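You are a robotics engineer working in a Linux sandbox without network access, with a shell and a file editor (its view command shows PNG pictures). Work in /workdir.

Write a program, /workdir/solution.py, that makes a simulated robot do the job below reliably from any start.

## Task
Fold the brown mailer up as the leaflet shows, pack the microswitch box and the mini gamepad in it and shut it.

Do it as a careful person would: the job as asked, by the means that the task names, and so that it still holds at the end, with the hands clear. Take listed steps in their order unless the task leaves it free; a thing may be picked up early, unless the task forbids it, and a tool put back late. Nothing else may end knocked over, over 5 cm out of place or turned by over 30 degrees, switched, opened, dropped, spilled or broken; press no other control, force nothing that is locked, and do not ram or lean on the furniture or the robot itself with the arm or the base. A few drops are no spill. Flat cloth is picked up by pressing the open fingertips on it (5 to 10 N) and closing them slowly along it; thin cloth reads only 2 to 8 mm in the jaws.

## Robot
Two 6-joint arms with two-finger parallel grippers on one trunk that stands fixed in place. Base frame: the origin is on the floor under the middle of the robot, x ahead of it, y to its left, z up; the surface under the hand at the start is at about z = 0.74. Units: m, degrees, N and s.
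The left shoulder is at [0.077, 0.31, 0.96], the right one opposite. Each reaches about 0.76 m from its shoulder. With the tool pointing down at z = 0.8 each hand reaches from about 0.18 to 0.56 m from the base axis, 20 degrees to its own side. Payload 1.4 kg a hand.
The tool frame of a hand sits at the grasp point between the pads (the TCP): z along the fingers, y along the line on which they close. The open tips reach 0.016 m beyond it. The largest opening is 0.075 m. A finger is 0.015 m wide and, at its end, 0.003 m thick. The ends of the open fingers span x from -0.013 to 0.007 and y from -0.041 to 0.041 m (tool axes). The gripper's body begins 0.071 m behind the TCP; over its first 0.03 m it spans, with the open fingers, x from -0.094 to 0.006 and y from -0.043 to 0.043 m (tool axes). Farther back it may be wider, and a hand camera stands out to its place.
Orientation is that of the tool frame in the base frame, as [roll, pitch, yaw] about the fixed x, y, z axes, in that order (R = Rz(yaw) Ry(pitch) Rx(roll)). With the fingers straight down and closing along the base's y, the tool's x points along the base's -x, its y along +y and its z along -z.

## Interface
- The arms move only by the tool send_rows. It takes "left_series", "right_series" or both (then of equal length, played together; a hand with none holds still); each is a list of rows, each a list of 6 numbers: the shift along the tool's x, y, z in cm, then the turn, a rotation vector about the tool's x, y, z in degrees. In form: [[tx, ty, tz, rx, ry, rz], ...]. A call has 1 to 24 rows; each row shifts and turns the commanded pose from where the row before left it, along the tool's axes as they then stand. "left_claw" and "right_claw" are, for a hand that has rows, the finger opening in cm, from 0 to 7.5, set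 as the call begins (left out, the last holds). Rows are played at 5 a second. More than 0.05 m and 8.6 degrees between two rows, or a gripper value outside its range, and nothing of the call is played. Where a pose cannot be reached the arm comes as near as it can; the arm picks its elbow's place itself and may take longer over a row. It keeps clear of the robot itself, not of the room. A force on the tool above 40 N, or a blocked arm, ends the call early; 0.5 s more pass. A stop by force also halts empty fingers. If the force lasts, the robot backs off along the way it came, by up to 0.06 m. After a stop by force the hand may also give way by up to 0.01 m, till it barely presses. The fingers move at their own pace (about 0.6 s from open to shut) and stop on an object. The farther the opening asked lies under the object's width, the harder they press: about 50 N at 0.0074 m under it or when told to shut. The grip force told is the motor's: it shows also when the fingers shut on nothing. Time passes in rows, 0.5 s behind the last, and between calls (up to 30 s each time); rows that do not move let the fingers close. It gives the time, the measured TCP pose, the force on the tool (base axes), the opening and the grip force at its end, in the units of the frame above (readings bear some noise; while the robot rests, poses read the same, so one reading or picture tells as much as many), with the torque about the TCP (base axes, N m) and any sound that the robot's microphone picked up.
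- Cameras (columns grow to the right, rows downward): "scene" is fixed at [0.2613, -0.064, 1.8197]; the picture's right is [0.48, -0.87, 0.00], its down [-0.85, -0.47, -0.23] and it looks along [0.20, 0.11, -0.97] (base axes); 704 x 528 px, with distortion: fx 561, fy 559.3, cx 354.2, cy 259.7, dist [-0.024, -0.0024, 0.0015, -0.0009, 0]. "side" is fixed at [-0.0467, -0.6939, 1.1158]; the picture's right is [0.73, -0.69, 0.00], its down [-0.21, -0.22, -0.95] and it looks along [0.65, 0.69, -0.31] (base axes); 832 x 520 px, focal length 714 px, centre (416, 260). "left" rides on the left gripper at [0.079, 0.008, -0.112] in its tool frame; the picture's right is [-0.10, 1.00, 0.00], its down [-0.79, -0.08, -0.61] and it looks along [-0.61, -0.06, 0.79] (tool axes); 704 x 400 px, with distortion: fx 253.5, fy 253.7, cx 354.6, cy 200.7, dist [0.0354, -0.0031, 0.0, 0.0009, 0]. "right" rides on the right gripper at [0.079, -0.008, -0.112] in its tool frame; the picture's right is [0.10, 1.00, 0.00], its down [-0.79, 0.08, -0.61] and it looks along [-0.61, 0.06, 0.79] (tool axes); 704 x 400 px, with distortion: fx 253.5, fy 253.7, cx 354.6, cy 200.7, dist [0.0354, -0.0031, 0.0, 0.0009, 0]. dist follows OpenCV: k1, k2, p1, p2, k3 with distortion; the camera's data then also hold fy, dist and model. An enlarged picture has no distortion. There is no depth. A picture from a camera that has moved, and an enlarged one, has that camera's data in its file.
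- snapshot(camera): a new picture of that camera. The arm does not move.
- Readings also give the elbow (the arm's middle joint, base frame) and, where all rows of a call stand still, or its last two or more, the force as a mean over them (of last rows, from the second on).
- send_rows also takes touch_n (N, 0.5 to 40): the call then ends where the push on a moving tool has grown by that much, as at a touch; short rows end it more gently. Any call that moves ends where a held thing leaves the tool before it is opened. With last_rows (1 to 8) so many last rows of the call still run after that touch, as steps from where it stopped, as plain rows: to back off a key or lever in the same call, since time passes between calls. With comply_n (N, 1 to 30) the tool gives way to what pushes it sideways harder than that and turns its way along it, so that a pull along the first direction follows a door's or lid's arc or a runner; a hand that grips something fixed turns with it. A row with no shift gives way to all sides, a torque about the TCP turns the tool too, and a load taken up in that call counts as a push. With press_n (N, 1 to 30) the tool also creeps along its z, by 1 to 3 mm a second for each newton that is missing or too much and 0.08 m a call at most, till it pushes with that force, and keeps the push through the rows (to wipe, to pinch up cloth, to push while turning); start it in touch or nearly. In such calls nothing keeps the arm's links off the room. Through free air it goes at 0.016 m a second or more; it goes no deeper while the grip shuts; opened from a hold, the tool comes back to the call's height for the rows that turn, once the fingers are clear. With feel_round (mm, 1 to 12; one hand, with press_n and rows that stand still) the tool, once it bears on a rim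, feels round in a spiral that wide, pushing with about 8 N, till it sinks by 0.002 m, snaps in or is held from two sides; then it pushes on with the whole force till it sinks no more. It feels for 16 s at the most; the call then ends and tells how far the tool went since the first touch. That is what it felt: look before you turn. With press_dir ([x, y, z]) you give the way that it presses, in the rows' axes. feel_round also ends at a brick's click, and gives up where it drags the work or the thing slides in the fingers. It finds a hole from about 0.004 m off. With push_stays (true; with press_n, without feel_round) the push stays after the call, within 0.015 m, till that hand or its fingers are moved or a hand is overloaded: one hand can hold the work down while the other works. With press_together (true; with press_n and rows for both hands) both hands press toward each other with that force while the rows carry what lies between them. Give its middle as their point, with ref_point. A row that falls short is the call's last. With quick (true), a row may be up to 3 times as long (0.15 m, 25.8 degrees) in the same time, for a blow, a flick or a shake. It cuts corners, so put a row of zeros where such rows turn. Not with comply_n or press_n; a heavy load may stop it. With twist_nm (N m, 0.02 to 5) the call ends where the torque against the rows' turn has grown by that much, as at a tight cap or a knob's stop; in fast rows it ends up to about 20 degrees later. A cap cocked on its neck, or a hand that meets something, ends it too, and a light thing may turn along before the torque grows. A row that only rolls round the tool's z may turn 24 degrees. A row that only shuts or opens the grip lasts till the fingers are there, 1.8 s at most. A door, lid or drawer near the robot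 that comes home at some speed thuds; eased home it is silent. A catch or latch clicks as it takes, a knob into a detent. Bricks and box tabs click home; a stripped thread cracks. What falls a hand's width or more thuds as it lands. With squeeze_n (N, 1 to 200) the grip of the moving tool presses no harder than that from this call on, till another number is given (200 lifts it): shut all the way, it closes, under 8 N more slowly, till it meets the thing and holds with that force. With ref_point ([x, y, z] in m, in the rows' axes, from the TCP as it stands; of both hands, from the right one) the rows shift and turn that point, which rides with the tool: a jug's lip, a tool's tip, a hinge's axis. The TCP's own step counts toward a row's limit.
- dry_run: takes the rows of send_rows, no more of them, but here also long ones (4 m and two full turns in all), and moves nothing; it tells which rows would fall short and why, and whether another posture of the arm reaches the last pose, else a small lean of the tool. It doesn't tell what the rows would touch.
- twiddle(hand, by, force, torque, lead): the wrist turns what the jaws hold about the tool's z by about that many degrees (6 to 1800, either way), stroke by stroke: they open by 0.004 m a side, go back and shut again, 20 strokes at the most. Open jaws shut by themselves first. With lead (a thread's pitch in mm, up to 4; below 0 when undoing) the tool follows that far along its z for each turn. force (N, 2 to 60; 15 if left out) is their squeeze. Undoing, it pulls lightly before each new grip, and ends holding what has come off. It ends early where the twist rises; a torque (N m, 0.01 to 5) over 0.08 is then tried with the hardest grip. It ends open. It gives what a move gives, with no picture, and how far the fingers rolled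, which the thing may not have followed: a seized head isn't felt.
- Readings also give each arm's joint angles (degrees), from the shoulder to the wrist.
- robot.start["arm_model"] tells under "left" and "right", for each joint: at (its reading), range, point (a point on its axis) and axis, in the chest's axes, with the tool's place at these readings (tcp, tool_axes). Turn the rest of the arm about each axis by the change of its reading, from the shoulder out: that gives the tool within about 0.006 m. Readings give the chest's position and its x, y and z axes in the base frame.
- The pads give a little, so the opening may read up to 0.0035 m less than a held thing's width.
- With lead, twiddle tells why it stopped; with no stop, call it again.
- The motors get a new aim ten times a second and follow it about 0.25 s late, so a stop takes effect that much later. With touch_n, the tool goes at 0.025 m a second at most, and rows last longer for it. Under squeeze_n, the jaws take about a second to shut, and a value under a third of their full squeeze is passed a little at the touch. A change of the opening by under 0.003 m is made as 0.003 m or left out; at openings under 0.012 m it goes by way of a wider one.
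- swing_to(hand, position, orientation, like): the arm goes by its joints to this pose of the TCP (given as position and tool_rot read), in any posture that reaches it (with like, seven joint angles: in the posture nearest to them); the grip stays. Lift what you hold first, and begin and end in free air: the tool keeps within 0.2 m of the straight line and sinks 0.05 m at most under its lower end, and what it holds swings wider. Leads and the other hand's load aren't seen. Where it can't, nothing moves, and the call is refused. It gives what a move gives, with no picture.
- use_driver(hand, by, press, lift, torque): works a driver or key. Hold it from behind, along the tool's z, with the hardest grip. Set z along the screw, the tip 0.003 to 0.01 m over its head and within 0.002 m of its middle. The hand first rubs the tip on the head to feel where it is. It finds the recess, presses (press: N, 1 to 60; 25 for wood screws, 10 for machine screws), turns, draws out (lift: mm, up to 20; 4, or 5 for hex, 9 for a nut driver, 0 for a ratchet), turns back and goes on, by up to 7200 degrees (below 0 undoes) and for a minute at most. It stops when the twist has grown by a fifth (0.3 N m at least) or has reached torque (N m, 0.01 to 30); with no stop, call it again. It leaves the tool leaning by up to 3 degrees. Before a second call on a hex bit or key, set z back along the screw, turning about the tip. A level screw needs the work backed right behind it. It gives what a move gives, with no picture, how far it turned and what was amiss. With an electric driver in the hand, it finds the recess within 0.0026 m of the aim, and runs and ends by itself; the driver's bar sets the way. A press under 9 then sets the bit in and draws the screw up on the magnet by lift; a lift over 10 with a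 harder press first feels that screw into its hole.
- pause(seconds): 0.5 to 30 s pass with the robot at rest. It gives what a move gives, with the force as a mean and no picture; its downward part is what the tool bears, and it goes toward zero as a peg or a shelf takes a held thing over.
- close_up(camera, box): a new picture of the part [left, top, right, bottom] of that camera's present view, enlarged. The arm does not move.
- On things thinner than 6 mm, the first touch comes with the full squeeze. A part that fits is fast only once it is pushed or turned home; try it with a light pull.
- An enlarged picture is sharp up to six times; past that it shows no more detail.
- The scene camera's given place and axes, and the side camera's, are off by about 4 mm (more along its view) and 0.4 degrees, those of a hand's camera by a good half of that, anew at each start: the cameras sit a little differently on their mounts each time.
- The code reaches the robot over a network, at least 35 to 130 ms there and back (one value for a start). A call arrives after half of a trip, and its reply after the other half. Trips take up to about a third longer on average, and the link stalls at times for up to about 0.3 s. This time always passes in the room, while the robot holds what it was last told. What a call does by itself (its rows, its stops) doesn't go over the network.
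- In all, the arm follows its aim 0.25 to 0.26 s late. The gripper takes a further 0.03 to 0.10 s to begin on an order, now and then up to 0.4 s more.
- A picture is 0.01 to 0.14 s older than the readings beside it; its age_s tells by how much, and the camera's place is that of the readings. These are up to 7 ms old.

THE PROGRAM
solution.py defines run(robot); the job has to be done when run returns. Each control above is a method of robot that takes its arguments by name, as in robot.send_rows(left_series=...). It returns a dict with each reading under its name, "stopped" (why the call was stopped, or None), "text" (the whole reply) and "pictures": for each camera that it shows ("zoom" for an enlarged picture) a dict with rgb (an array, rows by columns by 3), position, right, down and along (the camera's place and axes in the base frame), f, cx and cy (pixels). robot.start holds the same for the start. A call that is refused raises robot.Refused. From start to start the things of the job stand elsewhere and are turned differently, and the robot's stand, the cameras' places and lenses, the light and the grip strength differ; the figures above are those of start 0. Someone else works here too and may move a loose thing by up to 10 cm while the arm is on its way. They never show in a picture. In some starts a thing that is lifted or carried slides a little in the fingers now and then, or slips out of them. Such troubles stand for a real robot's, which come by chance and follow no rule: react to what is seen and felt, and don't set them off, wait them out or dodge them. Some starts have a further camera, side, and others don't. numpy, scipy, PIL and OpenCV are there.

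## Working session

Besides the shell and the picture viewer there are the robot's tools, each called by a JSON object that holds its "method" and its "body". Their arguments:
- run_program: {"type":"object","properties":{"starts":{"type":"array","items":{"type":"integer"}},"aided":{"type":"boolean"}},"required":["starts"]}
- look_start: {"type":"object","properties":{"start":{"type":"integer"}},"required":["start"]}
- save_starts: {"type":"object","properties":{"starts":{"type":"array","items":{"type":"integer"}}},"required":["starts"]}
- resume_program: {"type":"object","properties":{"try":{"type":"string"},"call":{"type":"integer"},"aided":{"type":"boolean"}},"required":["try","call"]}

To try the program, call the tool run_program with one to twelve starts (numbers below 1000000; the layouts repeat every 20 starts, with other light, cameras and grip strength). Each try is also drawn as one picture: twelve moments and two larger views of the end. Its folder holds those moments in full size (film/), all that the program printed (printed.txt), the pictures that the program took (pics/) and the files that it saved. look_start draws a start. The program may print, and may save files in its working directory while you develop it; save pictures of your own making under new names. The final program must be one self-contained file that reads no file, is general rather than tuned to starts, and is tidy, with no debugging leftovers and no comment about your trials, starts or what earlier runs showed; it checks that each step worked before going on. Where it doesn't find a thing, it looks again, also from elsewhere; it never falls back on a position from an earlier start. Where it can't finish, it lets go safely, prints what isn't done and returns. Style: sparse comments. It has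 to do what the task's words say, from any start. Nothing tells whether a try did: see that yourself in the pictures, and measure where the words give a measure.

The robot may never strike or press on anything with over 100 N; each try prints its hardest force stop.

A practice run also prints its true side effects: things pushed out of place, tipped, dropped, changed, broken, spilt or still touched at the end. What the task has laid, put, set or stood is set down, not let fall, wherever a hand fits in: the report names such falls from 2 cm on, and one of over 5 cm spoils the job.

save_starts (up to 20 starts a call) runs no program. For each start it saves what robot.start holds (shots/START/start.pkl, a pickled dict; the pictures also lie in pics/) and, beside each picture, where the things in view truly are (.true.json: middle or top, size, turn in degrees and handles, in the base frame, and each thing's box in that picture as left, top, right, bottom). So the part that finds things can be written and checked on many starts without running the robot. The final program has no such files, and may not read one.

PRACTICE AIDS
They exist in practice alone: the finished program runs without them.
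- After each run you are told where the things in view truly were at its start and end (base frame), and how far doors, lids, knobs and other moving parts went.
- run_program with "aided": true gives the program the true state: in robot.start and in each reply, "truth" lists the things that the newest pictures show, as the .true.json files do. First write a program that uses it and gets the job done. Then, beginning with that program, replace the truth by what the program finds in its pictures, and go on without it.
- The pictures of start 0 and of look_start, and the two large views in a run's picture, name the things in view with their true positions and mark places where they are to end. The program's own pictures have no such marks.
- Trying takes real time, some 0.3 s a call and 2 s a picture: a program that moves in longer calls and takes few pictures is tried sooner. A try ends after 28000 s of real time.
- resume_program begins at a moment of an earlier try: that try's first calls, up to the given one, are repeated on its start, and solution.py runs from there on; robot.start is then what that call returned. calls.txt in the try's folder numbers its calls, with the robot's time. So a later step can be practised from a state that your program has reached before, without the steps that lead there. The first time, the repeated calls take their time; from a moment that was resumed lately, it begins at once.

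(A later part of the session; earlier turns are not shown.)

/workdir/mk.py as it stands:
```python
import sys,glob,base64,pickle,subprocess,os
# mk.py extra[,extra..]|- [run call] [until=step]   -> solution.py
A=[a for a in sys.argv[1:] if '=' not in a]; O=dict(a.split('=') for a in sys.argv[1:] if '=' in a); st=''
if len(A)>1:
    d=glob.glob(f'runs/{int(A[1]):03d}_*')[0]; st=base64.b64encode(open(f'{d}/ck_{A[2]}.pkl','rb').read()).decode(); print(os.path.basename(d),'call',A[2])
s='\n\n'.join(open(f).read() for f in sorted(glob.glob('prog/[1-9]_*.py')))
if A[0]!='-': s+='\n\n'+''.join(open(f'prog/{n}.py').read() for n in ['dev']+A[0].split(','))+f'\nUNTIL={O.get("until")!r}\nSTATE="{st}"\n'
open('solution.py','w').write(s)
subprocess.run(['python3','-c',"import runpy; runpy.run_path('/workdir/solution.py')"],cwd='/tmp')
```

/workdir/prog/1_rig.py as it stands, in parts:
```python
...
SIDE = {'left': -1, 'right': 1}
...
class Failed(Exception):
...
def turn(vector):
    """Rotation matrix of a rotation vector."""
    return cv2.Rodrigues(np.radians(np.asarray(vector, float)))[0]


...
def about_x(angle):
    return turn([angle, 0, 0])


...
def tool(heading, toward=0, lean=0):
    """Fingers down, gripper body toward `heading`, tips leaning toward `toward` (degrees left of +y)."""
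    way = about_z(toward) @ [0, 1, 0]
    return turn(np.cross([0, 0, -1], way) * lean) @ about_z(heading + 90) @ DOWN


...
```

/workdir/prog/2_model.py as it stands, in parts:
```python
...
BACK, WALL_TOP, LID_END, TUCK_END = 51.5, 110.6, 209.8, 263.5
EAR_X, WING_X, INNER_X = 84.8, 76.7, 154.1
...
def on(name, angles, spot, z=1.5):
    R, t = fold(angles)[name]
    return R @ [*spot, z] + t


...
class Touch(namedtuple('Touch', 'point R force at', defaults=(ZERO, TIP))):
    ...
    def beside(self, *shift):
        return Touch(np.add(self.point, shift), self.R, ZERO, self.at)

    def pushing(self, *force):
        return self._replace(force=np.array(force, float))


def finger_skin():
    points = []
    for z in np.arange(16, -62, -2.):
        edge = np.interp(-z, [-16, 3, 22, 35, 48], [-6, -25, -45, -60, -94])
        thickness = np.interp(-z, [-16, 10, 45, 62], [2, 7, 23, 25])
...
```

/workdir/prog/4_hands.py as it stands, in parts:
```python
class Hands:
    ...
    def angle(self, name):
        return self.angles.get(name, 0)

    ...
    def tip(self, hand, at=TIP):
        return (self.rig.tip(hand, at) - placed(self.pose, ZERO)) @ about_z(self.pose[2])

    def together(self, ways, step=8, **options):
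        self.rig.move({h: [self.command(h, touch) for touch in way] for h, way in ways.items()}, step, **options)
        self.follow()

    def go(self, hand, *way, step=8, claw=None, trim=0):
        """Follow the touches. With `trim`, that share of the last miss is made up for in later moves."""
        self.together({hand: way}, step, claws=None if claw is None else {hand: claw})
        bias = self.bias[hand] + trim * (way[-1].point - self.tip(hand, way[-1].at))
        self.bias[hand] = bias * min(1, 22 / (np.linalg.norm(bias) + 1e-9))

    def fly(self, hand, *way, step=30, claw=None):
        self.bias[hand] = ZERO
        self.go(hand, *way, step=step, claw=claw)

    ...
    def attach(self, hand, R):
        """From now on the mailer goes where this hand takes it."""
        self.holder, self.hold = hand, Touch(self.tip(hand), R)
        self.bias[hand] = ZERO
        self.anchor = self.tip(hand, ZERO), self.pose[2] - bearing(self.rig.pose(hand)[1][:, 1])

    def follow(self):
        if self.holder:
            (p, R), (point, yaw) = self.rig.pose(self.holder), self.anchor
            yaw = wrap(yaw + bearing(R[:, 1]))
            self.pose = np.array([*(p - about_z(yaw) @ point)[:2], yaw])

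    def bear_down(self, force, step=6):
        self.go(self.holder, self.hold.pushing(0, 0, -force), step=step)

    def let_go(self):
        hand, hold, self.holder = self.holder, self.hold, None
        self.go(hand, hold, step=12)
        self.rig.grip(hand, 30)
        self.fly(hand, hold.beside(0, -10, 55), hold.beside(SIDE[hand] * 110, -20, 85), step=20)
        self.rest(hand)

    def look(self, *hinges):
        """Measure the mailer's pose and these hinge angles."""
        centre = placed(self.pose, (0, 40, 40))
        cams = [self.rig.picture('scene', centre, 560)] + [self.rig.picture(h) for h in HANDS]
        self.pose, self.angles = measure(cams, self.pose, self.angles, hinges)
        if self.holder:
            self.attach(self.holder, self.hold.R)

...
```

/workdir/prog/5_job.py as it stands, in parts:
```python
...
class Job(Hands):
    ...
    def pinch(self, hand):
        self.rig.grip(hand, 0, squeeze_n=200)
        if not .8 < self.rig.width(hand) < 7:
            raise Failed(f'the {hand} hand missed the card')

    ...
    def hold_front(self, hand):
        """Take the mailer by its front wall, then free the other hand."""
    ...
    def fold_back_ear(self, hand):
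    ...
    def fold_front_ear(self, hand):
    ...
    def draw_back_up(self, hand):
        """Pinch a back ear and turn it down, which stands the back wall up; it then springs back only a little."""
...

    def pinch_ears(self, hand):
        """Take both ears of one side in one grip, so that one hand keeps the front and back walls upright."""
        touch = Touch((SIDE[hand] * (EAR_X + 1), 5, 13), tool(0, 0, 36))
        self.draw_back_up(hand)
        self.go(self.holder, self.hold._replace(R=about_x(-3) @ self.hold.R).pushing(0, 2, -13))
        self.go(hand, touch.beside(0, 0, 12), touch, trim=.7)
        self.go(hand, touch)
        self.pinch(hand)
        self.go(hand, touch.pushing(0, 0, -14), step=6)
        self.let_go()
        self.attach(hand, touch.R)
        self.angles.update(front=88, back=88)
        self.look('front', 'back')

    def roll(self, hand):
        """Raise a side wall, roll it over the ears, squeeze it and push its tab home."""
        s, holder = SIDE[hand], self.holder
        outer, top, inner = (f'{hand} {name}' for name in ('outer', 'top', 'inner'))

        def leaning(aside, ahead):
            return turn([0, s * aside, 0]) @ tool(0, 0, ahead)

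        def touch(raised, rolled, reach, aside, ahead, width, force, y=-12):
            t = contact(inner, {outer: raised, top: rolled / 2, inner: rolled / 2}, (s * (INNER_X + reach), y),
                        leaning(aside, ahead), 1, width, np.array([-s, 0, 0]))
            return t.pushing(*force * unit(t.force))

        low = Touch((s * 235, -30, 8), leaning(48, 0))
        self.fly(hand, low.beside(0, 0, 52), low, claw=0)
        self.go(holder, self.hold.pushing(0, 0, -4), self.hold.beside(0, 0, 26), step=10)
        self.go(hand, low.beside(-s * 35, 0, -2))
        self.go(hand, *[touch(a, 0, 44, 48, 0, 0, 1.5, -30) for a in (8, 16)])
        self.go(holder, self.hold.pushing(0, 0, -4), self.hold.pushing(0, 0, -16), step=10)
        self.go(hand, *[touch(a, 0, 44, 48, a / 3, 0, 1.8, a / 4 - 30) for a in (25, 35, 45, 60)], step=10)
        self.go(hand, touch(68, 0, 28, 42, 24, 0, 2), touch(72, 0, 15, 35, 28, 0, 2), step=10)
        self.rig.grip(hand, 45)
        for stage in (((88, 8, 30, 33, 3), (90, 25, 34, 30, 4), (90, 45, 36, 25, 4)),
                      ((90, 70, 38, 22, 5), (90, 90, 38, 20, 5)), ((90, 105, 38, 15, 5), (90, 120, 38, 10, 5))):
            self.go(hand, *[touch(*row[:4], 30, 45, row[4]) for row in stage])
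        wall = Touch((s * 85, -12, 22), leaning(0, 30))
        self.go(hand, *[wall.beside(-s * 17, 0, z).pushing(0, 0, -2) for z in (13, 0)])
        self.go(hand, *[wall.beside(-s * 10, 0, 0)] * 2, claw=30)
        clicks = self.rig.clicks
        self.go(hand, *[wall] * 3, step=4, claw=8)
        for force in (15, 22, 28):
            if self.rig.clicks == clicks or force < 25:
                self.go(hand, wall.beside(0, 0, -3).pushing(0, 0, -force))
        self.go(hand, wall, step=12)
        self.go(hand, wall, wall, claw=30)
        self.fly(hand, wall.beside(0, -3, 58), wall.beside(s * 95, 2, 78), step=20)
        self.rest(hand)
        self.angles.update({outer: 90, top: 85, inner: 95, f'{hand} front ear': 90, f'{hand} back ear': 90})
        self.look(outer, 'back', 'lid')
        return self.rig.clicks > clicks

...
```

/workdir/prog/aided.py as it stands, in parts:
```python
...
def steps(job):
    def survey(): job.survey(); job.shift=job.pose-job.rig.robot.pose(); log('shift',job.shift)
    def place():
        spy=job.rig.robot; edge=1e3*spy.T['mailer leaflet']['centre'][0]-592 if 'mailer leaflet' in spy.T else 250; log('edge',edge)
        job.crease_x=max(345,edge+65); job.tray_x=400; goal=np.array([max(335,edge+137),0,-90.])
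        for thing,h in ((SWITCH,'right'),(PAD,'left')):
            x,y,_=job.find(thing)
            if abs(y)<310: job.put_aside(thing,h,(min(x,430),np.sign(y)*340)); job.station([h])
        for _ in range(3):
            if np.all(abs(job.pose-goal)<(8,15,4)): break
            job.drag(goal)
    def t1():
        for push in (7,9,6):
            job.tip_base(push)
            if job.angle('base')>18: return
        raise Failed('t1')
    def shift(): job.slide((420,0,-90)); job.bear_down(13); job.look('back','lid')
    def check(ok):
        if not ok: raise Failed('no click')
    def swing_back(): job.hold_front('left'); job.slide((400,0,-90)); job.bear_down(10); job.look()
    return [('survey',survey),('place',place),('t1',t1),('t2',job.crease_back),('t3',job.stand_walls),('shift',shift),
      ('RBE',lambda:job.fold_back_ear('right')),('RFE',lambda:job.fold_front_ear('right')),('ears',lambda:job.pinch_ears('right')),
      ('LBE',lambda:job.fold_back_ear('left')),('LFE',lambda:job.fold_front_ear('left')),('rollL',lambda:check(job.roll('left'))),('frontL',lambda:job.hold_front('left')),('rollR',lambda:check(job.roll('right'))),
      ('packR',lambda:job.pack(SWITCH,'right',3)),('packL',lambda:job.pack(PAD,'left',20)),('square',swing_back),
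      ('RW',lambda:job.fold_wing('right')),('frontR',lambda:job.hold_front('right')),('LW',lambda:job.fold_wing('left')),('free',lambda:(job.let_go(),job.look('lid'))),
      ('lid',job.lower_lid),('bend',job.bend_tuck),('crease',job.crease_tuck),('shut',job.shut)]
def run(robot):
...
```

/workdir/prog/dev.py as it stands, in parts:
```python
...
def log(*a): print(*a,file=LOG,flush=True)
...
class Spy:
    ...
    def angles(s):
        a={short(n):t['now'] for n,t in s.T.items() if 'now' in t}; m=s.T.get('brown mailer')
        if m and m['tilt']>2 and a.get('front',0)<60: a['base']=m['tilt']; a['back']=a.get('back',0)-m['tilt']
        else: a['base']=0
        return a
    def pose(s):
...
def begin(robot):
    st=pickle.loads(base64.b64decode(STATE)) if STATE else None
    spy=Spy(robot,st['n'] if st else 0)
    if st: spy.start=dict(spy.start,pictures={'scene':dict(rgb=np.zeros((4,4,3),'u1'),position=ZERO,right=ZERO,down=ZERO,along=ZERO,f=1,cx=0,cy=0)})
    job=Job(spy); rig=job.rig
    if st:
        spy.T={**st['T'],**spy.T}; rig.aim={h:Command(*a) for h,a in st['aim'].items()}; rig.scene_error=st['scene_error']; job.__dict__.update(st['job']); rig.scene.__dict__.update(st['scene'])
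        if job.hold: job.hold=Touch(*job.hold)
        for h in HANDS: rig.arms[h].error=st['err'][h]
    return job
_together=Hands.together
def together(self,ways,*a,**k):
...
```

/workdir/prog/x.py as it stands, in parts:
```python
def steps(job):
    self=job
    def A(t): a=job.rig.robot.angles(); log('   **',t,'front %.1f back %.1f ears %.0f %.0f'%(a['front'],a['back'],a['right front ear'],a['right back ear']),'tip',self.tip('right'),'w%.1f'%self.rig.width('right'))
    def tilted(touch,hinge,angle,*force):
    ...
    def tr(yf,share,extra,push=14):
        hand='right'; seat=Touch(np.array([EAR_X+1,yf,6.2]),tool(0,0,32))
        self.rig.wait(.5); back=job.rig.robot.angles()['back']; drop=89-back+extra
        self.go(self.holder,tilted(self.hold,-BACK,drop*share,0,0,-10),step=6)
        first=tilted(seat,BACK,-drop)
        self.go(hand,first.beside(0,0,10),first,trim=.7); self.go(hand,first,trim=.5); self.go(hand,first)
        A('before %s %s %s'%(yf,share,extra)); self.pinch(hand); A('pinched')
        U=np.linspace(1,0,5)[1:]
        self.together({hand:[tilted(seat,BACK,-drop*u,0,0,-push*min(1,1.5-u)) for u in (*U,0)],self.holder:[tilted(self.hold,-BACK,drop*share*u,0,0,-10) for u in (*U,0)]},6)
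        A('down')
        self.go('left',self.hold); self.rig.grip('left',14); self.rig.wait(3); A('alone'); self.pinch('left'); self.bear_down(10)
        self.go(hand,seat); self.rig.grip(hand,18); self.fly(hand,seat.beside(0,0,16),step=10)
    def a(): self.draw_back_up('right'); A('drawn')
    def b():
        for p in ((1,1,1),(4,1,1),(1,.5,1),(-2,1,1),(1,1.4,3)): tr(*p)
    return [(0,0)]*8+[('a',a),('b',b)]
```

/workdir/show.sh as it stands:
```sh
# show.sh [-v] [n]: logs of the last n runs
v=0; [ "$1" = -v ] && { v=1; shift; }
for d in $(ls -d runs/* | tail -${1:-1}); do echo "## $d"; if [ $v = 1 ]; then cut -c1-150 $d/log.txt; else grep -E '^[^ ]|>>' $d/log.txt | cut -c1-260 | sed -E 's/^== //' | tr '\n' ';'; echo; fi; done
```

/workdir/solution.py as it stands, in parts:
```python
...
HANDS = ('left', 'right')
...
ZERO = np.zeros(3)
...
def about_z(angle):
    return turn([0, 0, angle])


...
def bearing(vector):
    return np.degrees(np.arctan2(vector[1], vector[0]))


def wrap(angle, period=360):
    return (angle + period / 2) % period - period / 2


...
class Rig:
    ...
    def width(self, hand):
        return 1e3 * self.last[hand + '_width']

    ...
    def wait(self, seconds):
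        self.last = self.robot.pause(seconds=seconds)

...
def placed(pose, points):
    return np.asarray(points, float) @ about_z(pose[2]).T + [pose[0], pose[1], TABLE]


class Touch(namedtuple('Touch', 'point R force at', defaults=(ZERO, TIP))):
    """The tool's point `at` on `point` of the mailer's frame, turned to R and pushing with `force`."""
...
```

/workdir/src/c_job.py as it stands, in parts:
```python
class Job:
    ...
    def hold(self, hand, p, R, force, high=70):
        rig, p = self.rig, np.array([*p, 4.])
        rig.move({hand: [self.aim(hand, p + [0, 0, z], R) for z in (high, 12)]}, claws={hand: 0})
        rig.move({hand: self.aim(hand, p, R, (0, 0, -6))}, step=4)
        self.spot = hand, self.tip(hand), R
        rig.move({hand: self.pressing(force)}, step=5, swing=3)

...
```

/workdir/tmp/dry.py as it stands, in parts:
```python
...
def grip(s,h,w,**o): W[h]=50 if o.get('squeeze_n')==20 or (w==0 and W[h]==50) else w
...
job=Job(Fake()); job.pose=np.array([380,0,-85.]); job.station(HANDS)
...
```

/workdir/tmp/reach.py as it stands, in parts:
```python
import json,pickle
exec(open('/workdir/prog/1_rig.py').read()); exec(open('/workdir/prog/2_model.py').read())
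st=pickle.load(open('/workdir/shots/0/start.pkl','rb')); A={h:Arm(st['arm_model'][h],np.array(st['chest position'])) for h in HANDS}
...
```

```bash
cd /workdir; python3 - <<'E'
s=open('prog/4_hands.py').read()
s=s.replace("""        self.anchor = self.tip(hand, ZERO), self.pose[2] - bearing(self.rig.pose(hand)[1][:, 1])
""","""        foot, (p, R) = self.hold.point * [1, 1, 0], self.rig.pose(hand)
        self.anchor = foot, R.T @ (placed(self.pose, foot) - p), self.pose[2] - bearing(R[:, 1])
""")
s=s.replace("""            (p, R), (point, yaw) = self.rig.pose(self.holder), self.anchor
            yaw = wrap(yaw + bearing(R[:, 1]))
            self.pose = np.array([*(p - about_z(yaw) @ point)[:2], yaw])
""","""            (p, R), (foot, at, yaw) = self.rig.pose(self.holder), self.anchor
            yaw = wrap(yaw + bearing(R[:, 1]))
            self.pose = np.array([*(p + R @ at - about_z(yaw) @ foot)[:2], yaw])
""")
open('prog/4_hands.py','w').write(s)
s=open('prog/x.py').read()
s=s.replace("        self.rig.wait(.5); back","        self.look(); back").replace("'w%.1f'%self.rig.width('right'))","'w%.1f'%self.rig.width('right'),job.rig.robot.pose()+job.shift-job.pose,job.pose)")
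s=s.replace("((1,1,1),(4,1,1),(1,.5,1),(-2,1,1),(1,1.4,3))","((1,1,1),(4,1,1),(7,1,1),(4,1.4,3))")
s=s.replace("    def b():\n","    def b():\n")
open('prog/x.py','w').write(s)
E
python3 mk.py aided,x 71 119; python3 - <<'E'
s=open('/workdir/solution.py').read()
s=s.replace("        if job.hold: job.hold=Touch(*job.hold)\n        for h in HANDS: rig.arms[h].error=st['err'][h]\n","        if job.hold: job.hold=Touch(*job.hold)\n        for h in HANDS: rig.arms[h].error=st['err'][h]\n        if job.holder and len(job.anchor)==2: job.attach(job.holder,job.hold.R)\n")
open('/workdir/solution.py','w').write(s)
s=open('/workdir/prog/dev.py').read()
s=s.replace("        if job.hold: job.hold=Touch(*job.hold)\n        for h in HANDS: rig.arms[h].error=st['err'][h]\n","        if job.hold: job.hold=Touch(*job.hold)\n        for h in HANDS: rig.arms[h].error=st['err'][h]\n        if job.holder and len(job.anchor)==2: job.attach(job.holder,job.hold.R)\n")
open('/workdir/prog/dev.py','w').write(s)
E
```

```text
071_start7 call 119
```

{"method": "resume_program", "body": {"try": "071_start7", "call": 119, "aided": true}}

```text
start 7: the program ran to its end; ended at 425 s after 68 calls; force stops 0; side effects: mailer front is still touched; picture: runs/072_start7/film.png
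truly, at the start (base frame, m): brown mailer middle [0.412, -0.028, 0.741], turned -83.0 degrees; microswitch box middle [0.514, -0.332, 0.748], turned -22.0 degrees; brown mailer inside top [0.416, -0.027, 0.743], turned -83.0 degrees; mini gamepad middle [0.439, 0.347, 0.748], turned -146.0 degrees; brown mailer right front ear middle [0.347, -0.145, 0.741], turned to -0.0 degrees (shut 90.0, open 0.0); brown mailer front wall middle [0.332, -0.038, 0.741], turned to 0.0 degrees (shut 90.0, open 0.0); brown mailer right outer wall middle [0.428, -0.145, 0.741], turned to -0.0 degrees (shut 90.0, open 0.0); brown mailer right wall top middle [0.432, -0.177, 0.741], turned to -0.0 degrees (shut 90.0, open 0.0); brown mailer right inner wall middle [0.436, -0.209, 0.741], turned to -0.0 degrees (shut 90.0, open 0.0); brown mailer left front ear middle [0.32, 0.069, 0.741], turned to -0.0 degrees (shut 90.0, open 0.0); brown mailer right back ear middle [0.505, -0.124, 0.741], turned to 0.0 degrees (shut 90.0, open 0.0); brown mailer back wall middle [0.493, -0.017, 0.741], turned to -0.0 degrees (shut 90.0, open 0.0); brown mailer left outer wall middle [0.397, 0.089, 0.741], turned to -0.0 degrees (shut 90.0, open 0.0); brown mailer left wall top middle [0.393, 0.122, 0.741], turned to -0.0 degrees (shut 90.0, open 0.0); brown mailer left back ear middle [0.477, 0.089, 0.741], turned to 0.0 degrees (shut 90.0, open 0.0); brown mailer right lid wing middle [0.584, -0.105, 0.741], turned to 0.0 degrees (shut 90.0, open 0.0)
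truly, at the end (base frame, m): brown mailer middle [0.429, -0.002, 0.741], turned -94.0 degrees; microswitch box middle [0.514, -0.332, 0.748], turned -22.0 degrees; brown mailer inside top [0.433, -0.002, 0.743], turned -94.0 degrees; mini gamepad middle [0.439, 0.347, 0.748], turned -146.0 degrees; brown mailer right front ear middle [0.394, -0.086, 0.77], turned to 88.1 degrees (shut 90.0, open 0.0); brown mailer right back ear middle [0.457, -0.09, 0.773], turned to 88.2 degrees (shut 90.0, open 0.0); brown mailer right outer wall middle [0.422, -0.12, 0.742], turned to 0.1 degrees (shut 90.0, open 0.0); brown mailer front wall middle [0.377, 0.001, 0.771], turned to 88.6 degrees (shut 90.0, open 0.0); brown mailer left front ear middle [0.384, 0.109, 0.77], turned to 0.0 degrees (shut 90.0, open 0.0); brown mailer right wall top middle [0.419, -0.153, 0.742], turned to -0.0 degrees (shut 90.0, open 0.0); brown mailer left outer wall middle [0.437, 0.116, 0.742], turned to 0.4 degrees (shut 90.0, open 0.0); brown mailer right inner wall middle [0.417, -0.184, 0.742], turned to -0.0 degrees (shut 90.0, open 0.0); brown mailer back wall middle [0.485, -0.006, 0.771], turned to 81.4 degrees (shut 90.0, open 0.0); brown mailer right lid wing middle [0.49, -0.105, 0.849], turned to 0.1 degrees (shut 90.0, open 0.0); brown mailer left wall top middle [0.439, 0.149, 0.742], turned to 0.1 degrees (shut 90.0, open 0.0); brown mailer left back ear middle [0.492, 0.102, 0.769], turned to 0.1 degrees (shut 90.0, open 0.0)
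truly, parts that move: brown mailer right front ear turns from 90 (shut) to 0 (open) degrees: -0 at the start, -0 to 100.9 on the way, 88.1 at the end; brown mailer front wall turns from 90 (shut) to 0 (open) degrees: 0 at the start, 0 to 89.8 on the way, 88.6 at the end; brown mailer right outer wall turns from 90 (shut) to 0 (open) degrees: -0 at the start, -0 to 0.6 on the way, 0.1 at the end; brown mailer right wall top turns from 90 (shut) to 0 (open) degrees: -0 at the start, -0 to -0 on the way, -0 at the end; brown mailer right inner wall turns from 90 (shut) to 0 (open) degrees: -0 at the start, -0 to -0 on the way, -0 at the end; brown mailer left front ear turns from 90 (shut) to 0 (open) degrees: -0 at the start, -0 to -0 on the way, 0 at the end; brown mailer right back ear turns from 90 (shut) to 0 (open) degrees: 0 at the start, 0 to 101.4 on the way, 88.2 at the end; brown mailer back wall turns from 90 (shut) to 0 (open) degrees: -0 at the start, -0 to 91.2 on the way, 81.4 at the end
```

```bash
cd /workdir; grep -E '\*\*|ERR|==|>>' runs/072*/log.txt | cut -c1-170
```

```text
   ** before 1 1 1 front 81.1 back 81.4 ears 85 89 tip [85.8  1.2 15.2] w17.9 [-1.   0.3 -0.1] [419.1  -3.9 -90.2]
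   ** pinched front 81.1 back 81.4 ears 91 91 tip [84.6  1.7 14.7] w2.0 [-1.   0.3 -0.1] [419.1  -3.9 -90.2]
   ** down front 88.3 back 86.2 ears 101 101 tip [74.1  5.5 11.1] w2.7 [-0.9 -0.3  0.1] [419.   -3.4 -90.8]
   ** alone front 88.4 back 86.3 ears 100 101 tip [78.9  5.8 11. ] w2.7 [ 0.2 -3.9  0. ] [418.9   0.3 -90.8]
   ** before 4 1 1 front 81.5 back 81.4 ears 89 89 tip [85.8  4.7 13.7] w17.5 [ 0.2  1.1 -0.1] [419.9  -5.7 -91. ]
   ** pinched front 81.4 back 81.4 ears 89 89 tip [86.2  5.  13. ] w2.0 [ 0.2  1.1 -0.1] [419.9  -5.7 -91. ]
   ** down front 88.3 back 86.5 ears 86 86 tip [84.2  8.1  9.7] w2.3 [1.1 0.8 0.4] [419.   -5.4 -91.5]
   ** alone front 88.3 back 86.6 ears 86 87 tip [86.4  7.4  9.4] w2.3 [ 2.  -1.8 -0. ] [419.1  -2.8 -91.5]
   ** before 7 1 1 front 81.4 back 81.4 ears 88 88 tip [84.9  8.1 12.9] w18.3 [-0.3  0.9 -0.4] [421.4  -5.5 -91.7]
   ** pinched front 81.3 back 81.4 ears 90 90 tip [84.4  7.9 13. ] w2.0 [-0.3  0.9 -0.4] [421.4  -5.5 -91.7]
   ** down front 88.6 back 88.4 ears 88 88 tip [82.1  9.3  7.6] w2.3 [0.9 0.8 0. ] [420.2  -5.4 -91.9]
   ** alone front 88.7 back 88.5 ears 89 89 tip [83.2  9.9  7.6] w2.3 [ 1.4 -0.3 -0.2] [419.7  -4.4 -91.9]
   ** before 4 1.4 3 front 75.4 back 81.4 ears 88 88 tip [85.3  4.3 14.6] w18.3 [-0.3  0.7  0.1] [422.4  -5.3 -92.6]
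   ** pinched front 75.3 back 81.3 ears 89 90 tip [85.1  5.2 15.4] w2.0 [-0.3  0.7  0.1] [422.4  -5.3 -92.6]
   ** down front 88.0 back 91.0 ears 86 86 tip [84.   9.   7.6] w2.3 [1.5 1.1 1.3] [420.6  -5.7 -93.8]
   ** alone front 88.1 back 91.0 ears 87 87 tip [86.4  7.3  7.7] w2.3 [ 1.1 -1.   0.4] [423.   -2.6 -94.1]
== 187 b t425 
```

```bash
cd /workdir
python3 - <<'E'
s=open('prog/2_model.py').read()
s=s.replace("""    def pushing(self, *force):
        return self._replace(force=np.array(force, float))
""","""    def pushing(self, *force):
        return self._replace(force=np.array(force, float))

    def leaning_out(self, crease, angle):
        \"\"\"The same hold on a wall that leans outward from its crease at y = `crease`.\"\"\"
        Q, pivot = about_x(-np.sign(crease) * angle), np.array([0, crease, 1.5])
        return self._replace(point=pivot + Q @ (self.point - pivot), R=Q @ self.R)
""")
open('prog/2_model.py','w').write(s)
s=open('prog/5_job.py').read()
a=s.index("    def pinch_ears"); b=s.index("    def roll")
s=s[:a]+'''    def pinch_ears(self, hand):
        """Take both ears of one side in one grip, so that one hand keeps the front and back walls upright.

        The front wall is leaned out as far as the back wall sags; both rise as the grip goes down to the floor.
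        """
        holder, y, extra = self.holder, 6, 1.5
        self.draw_back_up(hand)
        for _ in range(5):
            self.look('back')
            seat, drop = Touch((SIDE[hand] * (EAR_X + 1), y, 6), tool(0, 0, 32)), 89 - self.angle('back') + extra
            first, hold = seat.leaning_out(BACK, drop), self.hold.pushing(0, 0, -10)
            self.go(holder, hold.leaning_out(-BACK, 1.1 * drop), step=6)
            self.go(hand, first.beside(0, 0, 10), first, trim=.7)
            self.go(hand, first, trim=.5)
            self.go(hand, first)
            self.pinch(hand)
            shares = (.75, .5, .25, 0, 0)
            self.together({hand: [seat.leaning_out(BACK, u * drop).pushing(0, 0, -14 * min(1, 1.5 - u)) for u in shares],
                           holder: [hold.leaning_out(-BACK, 1.1 * u * drop - 1) for u in shares]}, 6)
            self.go(holder, self.hold, step=12)
            self.rig.grip(holder, 30)
            self.angles.update(front=88, back=88)
            self.look('front', 'back')
            front, back = self.angle('front'), self.angle('back')
            if front > 85 and 85.5 < back < 91.5:
                self.let_go()
                return self.attach(hand, seat.R)
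            y, extra = (y - 2.5, extra) if front <= 85 else (y + (back < 84) * 2, extra + np.clip(88.5 - back, -2, 2))
            self.go(hand, seat)
            self.rig.grip(hand, 18)
            self.fly(hand, seat.beside(0, 0, 16), step=10)
            self.pinch(holder)
            self.bear_down(10)
            self.angles.update(front=89, back=81)
        raise Failed('the front and back walls could not be held upright')

'''+s[b:]
open('prog/5_job.py','w').write(s)
s=open('prog/aided.py').read()
s=s.replace("""('ears',lambda:job.pinch_ears('right')),
      ('LBE',lambda:job.fold_back_ear('left')),('LFE',lambda:job.fold_front_ear('left')),('rollL',lambda:check(job.roll('left'))),('frontL',lambda:job.hold_front('left')),('rollR',lambda:check(job.roll('right'))),""",
"""('frontR',lambda:job.hold_front('right')),
      ('LBE',lambda:job.fold_back_ear('left')),('LFE',lambda:job.fold_front_ear('left')),('ears',lambda:job.pinch_ears('left')),('rollR',lambda:check(job.roll('right'))),('frontR',lambda:job.hold_front('right')),('rollL',lambda:check(job.roll('left'))),""")
open('prog/aided.py','w').write(s)
E
python3 mk.py aided 66 113; timeout 300 python3 tmp/dry.py from=RFE to=packR 2>&1 | tail -20
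```

```text
066_start7 call 113
Traceback (most recent call last):
  File "/workdir/tmp/dry.py", line 69, in <module>
    _seat=Job.seat; Job.seat=lambda s,*a:_seat(s,*a) or True
          ^^^^^^^^
AttributeError: type object 'Job' has no attribute 'seat'
```

```bash
cd /workdir; sed -n 40,100p tmp/dry.py
```

```text
    for i in range(max(map(len,ways.values()))):
        old=dict(TRUE)
        for h,w in ways.items():
            x=w[min(i,len(w)-1)]; s.aim[h]=x
            if hasattr(x,'true'): TRUE[h]=x.true
            if x.margin<5 and ON[0]: warn(f'{h[0]} p{i} margin',x.margin)
        if len(TRUE)==2 and len(old)==2 and ON[0]:
            for u in ((.25,.5,.75,1) if free else (1,)):
                C={}
                for h in TRUE:
                    p=old[h][0]+u*(TRUE[h][0]-old[h][0]); R=old[h][1]@turn(u*turn_of(old[h][1].T@TRUE[h][1])); C[h],m=cloud(s.arms[h],p,R,W[h])
                    if h not in ways: continue
                    if m<2 and u<1: warn(f'{h[0]} p{i} via',m)
                    for k,v in C[h].items():
                        if k!='finger' and (v[:,2]-v[:,3]).min()<TABLE+10: warn(f'{h[0]} {k} table',(v[:,2]-v[:,3]).min()-TABLE)
                        d=np.hypot(np.maximum(v[:,0]-150,0),np.maximum(v[:,2]-TABLE-175,0))-v[:,3]
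                        if d.min()<5: warn(f'{h[0]} {k} chest',d.min())
                        if free and (k!='finger' or u in(.25,.5,.75)):
                            for n,t in K.items():
                                d=(t.query(v[:,:3],distance_upper_bound=60)[0]-v[:,3]).min()-1.5
                                if d<(8 if k!='finger' else 3): warn(f'{h[0]} p{i} {k}-{abbr(n)}',d)
                best=min(((np.linalg.norm(a[:,None,:3]-b[None,:,:3],axis=2)-a[:,None,3]-b[None,:,3]).min(),k,l) for k,a in C['left'].items() for l,b in C['right'].items() for a,b in [(a[::5] if len(a)>200 else a,b[::5] if len(b)>200 else b)])
                if best[0]<15: warn('arms %s-%s'%best[1:],best[0])
Rig.move=move; Rig.pose=lambda s,h:TRUE.get(h,s.aim[h][:2]); Rig.width=lambda s,h:W[h]; Hands.look=lambda s,*a:s.holder and s.attach(s.holder,s.hold.R)
Job.pinch=lambda s,h:W.update({h:3}); Hands.together=_together
Job.find=lambda s,t:(420,-340,20) if t is SWITCH else (420,340,100)
_grip=Rig.grip
def grip(s,h,w,**o): W[h]=50 if o.get('squeeze_n')==20 or (w==0 and W[h]==50) else w
Rig.grip=grip
_seat=Job.seat; Job.seat=lambda s,*a:_seat(s,*a) or True
job=Job(Fake()); job.pose=np.array([380,0,-85.]); job.station(HANDS)
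for name,f in steps(job)[1:]:
    ON[0]=ON[0] or name==O.get('from','place'); f()
    for (a,b),v in OUT.items(): print(name,a,b,'%.0f'%v)
    OUT.clear()
    if name==O.get('to'): break
```

{"method": "resume_program", "body": {"try": "066_start7", "call": 113, "aided": true}}

```text
start 7: the program ran to its end; ended at 492 s after 113 calls; force stops 0; side effects: mailer front is still touched; picture: runs/073_start7/film.png
truly, at the start (base frame, m): brown mailer middle [0.412, -0.028, 0.741], turned -83.0 degrees; microswitch box middle [0.514, -0.332, 0.748], turned -22.0 degrees; brown mailer inside top [0.416, -0.027, 0.743], turned -83.0 degrees; mini gamepad middle [0.439, 0.347, 0.748], turned -146.0 degrees; brown mailer right front ear middle [0.347, -0.145, 0.741], turned to -0.0 degrees (shut 90.0, open 0.0); brown mailer front wall middle [0.332, -0.038, 0.741], turned to 0.0 degrees (shut 90.0, open 0.0); brown mailer right outer wall middle [0.428, -0.145, 0.741], turned to -0.0 degrees (shut 90.0, open 0.0); brown mailer right wall top middle [0.432, -0.177, 0.741], turned to -0.0 degrees (shut 90.0, open 0.0); brown mailer right inner wall middle [0.436, -0.209, 0.741], turned to -0.0 degrees (shut 90.0, open 0.0); brown mailer left front ear middle [0.32, 0.069, 0.741], turned to -0.0 degrees (shut 90.0, open 0.0); brown mailer right back ear middle [0.505, -0.124, 0.741], turned to 0.0 degrees (shut 90.0, open 0.0); brown mailer back wall middle [0.493, -0.017, 0.741], turned to -0.0 degrees (shut 90.0, open 0.0); brown mailer left outer wall middle [0.397, 0.089, 0.741], turned to -0.0 degrees (shut 90.0, open 0.0); brown mailer left wall top middle [0.393, 0.122, 0.741], turned to -0.0 degrees (shut 90.0, open 0.0); brown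 mailer left back ear middle [0.477, 0.089, 0.741], turned to 0.0 degrees (shut 90.0, open 0.0); brown mailer right lid wing middle [0.584, -0.105, 0.741], turned to 0.0 degrees (shut 90.0, open 0.0)
truly, at the end (base frame, m): brown mailer middle [0.411, 0.0, 0.742], turned -90.0 degrees; microswitch box middle [0.514, -0.332, 0.748], turned -22.0 degrees; mini gamepad middle [0.439, 0.347, 0.748], turned -146.0 degrees; brown mailer right front ear middle [0.381, -0.085, 0.77], turned to 89.5 degrees (shut 90.0, open 0.0); brown mailer front wall middle [0.359, 0.001, 0.771], turned to 90.1 degrees (shut 90.0, open 0.0); brown mailer right inner wall middle [0.41, -0.081, 0.773], turned to 98.9 degrees (shut 90.0, open 0.0); brown mailer right wall top middle [0.41, -0.085, 0.801], turned to 80.3 degrees (shut 90.0, open 0.0); brown mailer right outer wall middle [0.41, -0.088, 0.771], turned to 89.6 degrees (shut 90.0, open 0.0); brown mailer right back ear middle [0.44, -0.085, 0.77], turned to 89.4 degrees (shut 90.0, open 0.0); brown mailer back wall middle [0.463, 0.0, 0.771], turned to 88.6 degrees (shut 90.0, open 0.0); brown mailer right lid wing middle [0.464, -0.098, 0.851], turned to 0.1 degrees (shut 90.0, open 0.0); brown mailer lid middle [0.465, 0.0, 0.85], turned to -0.1 degrees (shut 90.0, open 0.0); brown mailer left front ear middle [0.382, 0.087, 0.77], turned to 87.0 degrees (shut 90.0, open 0.0); brown mailer left inner wall middle [0.411, 0.095, 0.8], turned to 63.3 degrees (shut 90.0, open 0.0); brown mailer left wall top middle [0.411, 0.124, 0.791], turned to 54.2 degrees (shut 90.0, open 0.0); brown mailer left back ear middle [0.44, 0.086, 0.77], turned to 88.4 degrees (shut 90.0, open 0.0)
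truly, parts that move: brown mailer right front ear turns from 90 (shut) to 0 (open) degrees: -0 at the start, -0 to 90.1 on the way, 89.5 at the end; brown mailer front wall turns from 90 (shut) to 0 (open) degrees: 0 at the start, 0 to 90.2 on the way, 90.1 at the end; brown mailer right outer wall turns from 90 (shut) to 0 (open) degrees: -0 at the start, -0 to 90.4 on the way, 89.6 at the end; brown mailer right wall top turns from 90 (shut) to 0 (open) degrees: -0 at the start, -0 to 99.3 on the way, 80.3 at the end; brown mailer right inner wall turns from 90 (shut) to 0 (open) degrees: -0 at the start, -0 to 111.2 on the way, 98.9 at the end; brown mailer left front ear turns from 90 (shut) to 0 (open) degrees: -0 at the start, -0 to 168.5 on the way, 87 at the end; brown mailer right back ear turns from 90 (shut) to 0 (open) degrees: 0 at the start, 0 to 90.1 on the way, 89.4 at the end; brown mailer back wall turns from 90 (shut) to 0 (open) degrees: -0 at the start, -0 to 89.6 on the way, 88.6 at the end
```

```bash
cd /workdir; sh show.sh
```

```text
## runs/073_start7
123 frontR t312 ;134 LBE t333 ;145 LFE t347 ;169 ears t388 ;   >> heard: click;192 rollR t431 ;202 frontR t447 ;ERR Failed('no click') [('<lambda>', 1200), ('check', 1196)];end back=89 front=90 LBE=89 LFE=87 LI=63 LO=52 LT=54 RBE=89 RFE=90 RI=99 RO=90 RT=80 |411 0 -90;
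```

```bash
cd /workdir; sed -i '/^_seat=/d' tmp/dry.py; sh show.sh -v | sed -n '/== 169/,$p' | cut -c1-120
```

```text
== 169 ears t388 
  roll r(235 -30 8)e(0 2 -3)F(2 5 -2)w0 
  roll l(-80 11 34)e(0 0 6)F(0 2 6)w2 
  roll r(200 -30 6)e(-7 2 2)F(-3 -2 2)w0 RO=2 |423 3 -90
  roll r(209 -7 35)e(-7 2 0)F(-3 -1 2)w0 RI=4 RO=7 RT=4 |422 7 -89
  roll l(-80 11 8)e(0 0 0)F(2 2 -19)w2  |418 10 -89
  roll r(144 -21 95)e(4 3 -3)F(0 -1 -2)w0 RI=7 RO=57 RT=8
  roll r(127 -39 117)e(3 0 -5)F(-1 -6 4)w0 RI=4 RO=74 RT=5
  roll r(61 -17 94)e(-4 4 4)F(-4 2 -2)w45 RI=13 RO=90 RT=31
  roll r(44 -17 67)e(-7 5 8)F(0 0 -4)w45 RI=11 RT=85
  roll r(47 -17 45)e(-13 5 5)F(-2 2 -4)w45 RI=36 RT=98
  roll r(68 -12 22)e(-2 4 -3)F(0 0 -3)w45 RI=40 RO=88
  roll r(75 -12 22)e(-3 2 -2)F(1 0 0)w29 RI=55 RO=90
  roll r(85 -12 22)e(-2 3 -3)F(0 -1 -2)w9 RI=111 RT=69
  roll r(85 -12 19)e(0 1 -6)F(-1 1 -18)w9 
   >> heard: click
  roll r(85 -12 19)e(-1 2 -3)F(2 0 -24)w9 RI=100 RT=80
  roll r(85 -12 22)e(-1 2 -2)F(-2 1 0)w9 
  roll r(85 -12 22)e(-2 3 -2)F(0 2 -1)w30 
  roll r(180 -10 100)e(0 3 1)F(2 -2 0)w30 
== 192 rollR t431 
  hold_front r(40 -50 34)e(1 2 -4)F(-2 1 -2)w35 
  hold_front r(39 -53 37)e(3 0 0)F(-2 0 -15)w3 
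  let_go l(-81 10 8)e(2 2 1)F(1 1 -2)w2 
  let_go l(-191 -10 93)e(1 0 0)F(-3 -5 0)w30 LFE=87
== 202 frontR t447 
  roll l(-235 -30 8)e(0 1 -1)F(-1 3 -2)w0 
  roll r(37 -53 63)e(1 -1 5)F(-3 4 2)w2  |412 9 -89
  roll l(-200 -30 6)e(5 2 3)F(2 2 0)w0 
  roll l(-209 -7 35)e(7 1 1)F(3 -3 3)w0 LI=2 LO=6 LT=3 |413 4 -89
  roll r(37 -53 37)e(0 -1 0)F(1 0 -16)w2 front=90 LI=4 |410 1 -90
  roll l(-144 -21 95)e(-3 3 -1)F(1 -1 1)w0 LI=7 LO=54 LT=8
  roll l(-127 -39 117)e(-1 -1 -3)F(1 -3 1)w0 LI=4 LO=70 LT=5
  roll l(-61 -17 94)e(5 3 3)F(4 3 -3)w45 LFE=90 LI=12 LO=90 LT=28
  roll l(-44 -17 67)e(8 2 7)F(4 3 -2)w45 LT=88
  roll l(-47 -17 45)e(15 1 5)F(1 0 -5)w45 LI=43 LT=98
  roll l(-68 -12 22)e(-1 1 -2)F(0 0 -4)w45 LO=88
  roll l(-75 -12 22)e(-1 0 0)F(-1 -1 0)w30 LI=55 LO=90
  roll l(-85 -12 22)e(0 1 -1)F(-1 -1 -1)w9 LI=112 LT=69
  roll l(-85 -12 19)e(-2 -2 -4)F(1 3 -17)w9 
  roll l(-85 -12 19)e(-1 0 -3)F(-2 -1 -24)w9 
  roll l(-85 -12 19)e(-1 0 -2)F(1 2 -24)w9 
  roll l(-85 -12 22)e(1 0 0)F(1 4 0)w9 
  roll l(-85 -12 22)e(-1 -1 -1)F(1 1 -1)w30 LI=95
  roll l(-180 -10 100)e(2 1 3)F(-1 -1 -1)w30 LFE=87 LI=63 LO=52 LT=54
ERR Failed('no click') [('<lambda>', 1200), ('check', 1196)]
end back=89 front=90 LBE=89 LFE=87 LI=63 LO=52 LT=54 RBE=89 RFE=90 RI=99 RO=90 RT=80 |411 0 -90
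```

```bash
cd /workdir
python3 - <<'E'
s=open('prog/5_job.py').read()
s=s.replace('''        self.go(hand, *[wall.beside(-s * 10, 0, 0)] * 2, claw=30)
        clicks = self.rig.clicks
''','''        self.go(hand, *[wall.beside(-s * 10, 0, 0)] * 2, claw=30)

    def seat(self, hand):
        s, wall = SIDE[hand], Touch((SIDE[hand] * 85, -12, 22), tool(0, 0, 30))
        outer, top, inner = (f'{hand} {name}' for name in ('outer', 'top', 'inner'))
        clicks = self.rig.clicks
''')
open('prog/5_job.py','w').write(s)
s=open('prog/aided.py').read()
s=s.replace("check(job.roll('right'))","check(job.roll('right') or job.seat('right'))").replace("check(job.roll('left'))","check(job.roll('left') or job.seat('left'))")
open('prog/aided.py','w').write(s)
E
cat > prog/x.py <<'E'
def steps(job):
    self=job; hand='left'; s=SIDE[hand]
    def A(t):
        a=job.rig.robot.angles(); p=on(hand+' inner',a,(s*214,0))
        log('   **',t,'o %.1f t %.1f i %.1f tab x %.2f z %.2f'%(a[hand+' outer'],a[hand+' top'],a[hand+' inner'],abs(p[0]),p[2]),'tip',self.tip(hand),'w%.1f g%.0f'%(self.rig.width(hand),self.rig.last[hand+'_finger_force']),self.rig.clicks)
    def a(): self.roll(hand); A('rolled')
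    def b():
        wall=Touch((s*85,-12,22),tool(0,0,30))
        self.go(hand,*[wall]*3,step=4,claw=8); A('clamp')
        self.go(hand,wall.beside(0,0,-3).pushing(0,0,-12)); A('push')
        for d in (7,-5,7,-5):
            self.go(hand,Touch(self.tip(hand),tool(0,0,30+d)).pushing(0,0,-14)); A('wiggle %d'%d)
        self.go(hand,wall.beside(0,0,-3).pushing(0,0,-22)); A('push')
    return [(0,0)]*14+[('a',a),('b',b)]
E
python3 mk.py aided,x 73 202
```

```text
073_start7 call 202
```

{"method": "resume_program", "body": {"try": "073_start7", "call": 202, "aided": true}}

```text
start 7: the program ran to its end; ended at 486 s after 20 calls; force stops 0; side effects: mailer front is still touched; mailer left side is still touched; mailer left inner is still touched; picture: runs/074_start7/film.png
truly, at the start (base frame, m): brown mailer middle [0.412, -0.028, 0.741], turned -83.0 degrees; microswitch box middle [0.514, -0.332, 0.748], turned -22.0 degrees; brown mailer inside top [0.416, -0.027, 0.743], turned -83.0 degrees; mini gamepad middle [0.439, 0.347, 0.748], turned -146.0 degrees; brown mailer right front ear middle [0.347, -0.145, 0.741], turned to -0.0 degrees (shut 90.0, open 0.0); brown mailer front wall middle [0.332, -0.038, 0.741], turned to 0.0 degrees (shut 90.0, open 0.0); brown mailer right outer wall middle [0.428, -0.145, 0.741], turned to -0.0 degrees (shut 90.0, open 0.0); brown mailer right wall top middle [0.432, -0.177, 0.741], turned to -0.0 degrees (shut 90.0, open 0.0); brown mailer right inner wall middle [0.436, -0.209, 0.741], turned to -0.0 degrees (shut 90.0, open 0.0); brown mailer left front ear middle [0.32, 0.069, 0.741], turned to -0.0 degrees (shut 90.0, open 0.0); brown mailer right back ear middle [0.505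, -0.124, 0.741], turned to 0.0 degrees (shut 90.0, open 0.0); brown mailer back wall middle [0.493, -0.017, 0.741], turned to -0.0 degrees (shut 90.0, open 0.0); brown mailer left outer wall middle [0.397, 0.089, 0.741], turned to -0.0 degrees (shut 90.0, open 0.0); brown mailer left wall top middle [0.393, 0.122, 0.741], turned to -0.0 degrees (shut 90.0, open 0.0); brown mailer left back ear middle [0.477, 0.089, 0.741], turned to 0.0 degrees (shut 90.0, open 0.0); brown mailer right lid wing middle [0.584, -0.105, 0.741], turned to 0.0 degrees (shut 90.0, open 0.0)
truly, at the end (base frame, m): brown mailer middle [0.411, -0.001, 0.741], turned -90.0 degrees; microswitch box middle [0.514, -0.332, 0.748], turned -22.0 degrees; brown mailer inside top [0.415, -0.001, 0.743], turned -90.0 degrees; mini gamepad middle [0.439, 0.347, 0.748], turned -146.0 degrees; brown mailer left front ear middle [0.382, 0.084, 0.77], turned to 89.5 degrees (shut 90.0, open 0.0); brown mailer left outer wall middle [0.411, 0.087, 0.771], turned to 89.8 degrees (shut 90.0, open 0.0); brown mailer left inner wall middle [0.411, 0.081, 0.773], turned to 104.3 degrees (shut 90.0, open 0.0); brown mailer left wall top middle [0.411, 0.084, 0.801], turned to 76.0 degrees (shut 90.0, open 0.0); brown mailer right front ear middle [0.381, -0.086, 0.77], turned to 89.5 degrees (shut 90.0, open 0.0); brown mailer left back ear middle [0.441, 0.084, 0.77], turned to 89.5 degrees (shut 90.0, open 0.0); brown mailer front wall middle [0.359, -0.001, 0.771], turned to 90.0 degrees (shut 90.0, open 0.0); brown mailer right inner wall middle [0.41, -0.083, 0.773], turned to 98.9 degrees (shut 90.0, open 0.0); brown mailer right wall top middle [0.41, -0.086, 0.801], turned to 80.3 degrees (shut 90.0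, open 0.0); brown mailer right outer wall middle [0.41, -0.09, 0.771], turned to 89.6 degrees (shut 90.0, open 0.0); brown mailer right back ear middle [0.44, -0.087, 0.77], turned to 89.4 degrees (shut 90.0, open 0.0); brown mailer left lid wing middle [0.466, 0.097, 0.851], turned to 0.0 degrees (shut 90.0, open 0.0)
truly, parts that move: brown mailer right front ear turns from 90 (shut) to 0 (open) degrees: -0 at the start, -0 to 90.1 on the way, 89.5 at the end; brown mailer front wall turns from 90 (shut) to 0 (open) degrees: 0 at the start, 0 to 90.2 on the way, 90 at the end; brown mailer right outer wall turns from 90 (shut) to 0 (open) degrees: -0 at the start, -0 to 90.4 on the way, 89.6 at the end; brown mailer right wall top turns from 90 (shut) to 0 (open) degrees: -0 at the start, -0 to 99.3 on the way, 80.3 at the end; brown mailer right inner wall turns from 90 (shut) to 0 (open) degrees: -0 at the start, -0 to 111.2 on the way, 98.9 at the end; brown mailer left front ear turns from 90 (shut) to 0 (open) degrees: -0 at the start, -0 to 168.5 on the way, 89.5 at the end; brown mailer right back ear turns from 90 (shut) to 0 (open) degrees: 0 at the start, 0 to 90.1 on the way, 89.4 at the end; brown mailer back wall turns from 90 (shut) to 0 (open) degrees: -0 at the start, -0 to 89.6 on the way, 88.6 at the end
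```

```bash
cd /workdir; grep -E '\*\*|ERR|==|>>' runs/074*/log.txt | cut -c1-170
```

```text
   ** rolled o 90.1 t 99.0 i 55.4 tab x 55.69 z 5.58 tip [-74.3 -12.7  21.7] w30.0 g2 0
== 215 a t475 
   ** clamp o 90.0 t 69.9 i 110.2 tab x 82.01 z 3.10 tip [-85.8 -10.7  21.8] w9.0 g24 0
   ** push o 90.0 t 70.0 i 110.0 tab x 81.90 z 3.09 tip [-82.5  -9.7  22.4] w9.0 g25 0
   ** wiggle 7 o 89.9 t 71.0 i 109.1 tab x 81.97 z 2.99 tip [-81.1  -8.9  22.2] w9.0 g25 0
   ** wiggle -5 o 90.3 t 71.7 i 108.5 tab x 82.04 z 2.87 tip [-83.6 -10.3  20.9] w9.0 g25 0
   ** wiggle 7 o 89.9 t 72.8 i 107.4 tab x 82.01 z 2.79 tip [-80.8  -8.4  20.9] w9.0 g26 0
   ** wiggle -5 o 90.3 t 73.5 i 106.7 tab x 81.98 z 2.67 tip [-83.8  -9.8  19.3] w9.0 g26 0
   ** push o 89.8 t 76.0 i 104.3 tab x 82.02 z 2.44 tip [-81.4 -12.2  17.2] w9.0 g25 0
== 222 b t486 
```

```bash
cd /workdir; python3 - <<'E'
s=open('prog/x.py').read()
a=s.index("    def b():"); b=s.index("    return [")
s=s[:a]+'''    def b():
        wall=Touch((s*85,-18,32),tool(0,0,30),ZERO,np.array([0,0,5.]))
        self.go(hand,*[wall.pushing(0,0,-2)]*3,step=4,claw=8); A('clamp')
        for d in (0,4,8,12,16):
            self.go(hand,Touch(self.tip(hand,wall.at),turn([0,-s*d,0])@wall.R,ZERO,wall.at).pushing(0,0,-13)); A('tilt %d'%d)
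'''+s[b:]
open('prog/x.py','w').write(s)
E
python3 mk.py aided,x 74 215
```

```text
074_start7 call 215
```

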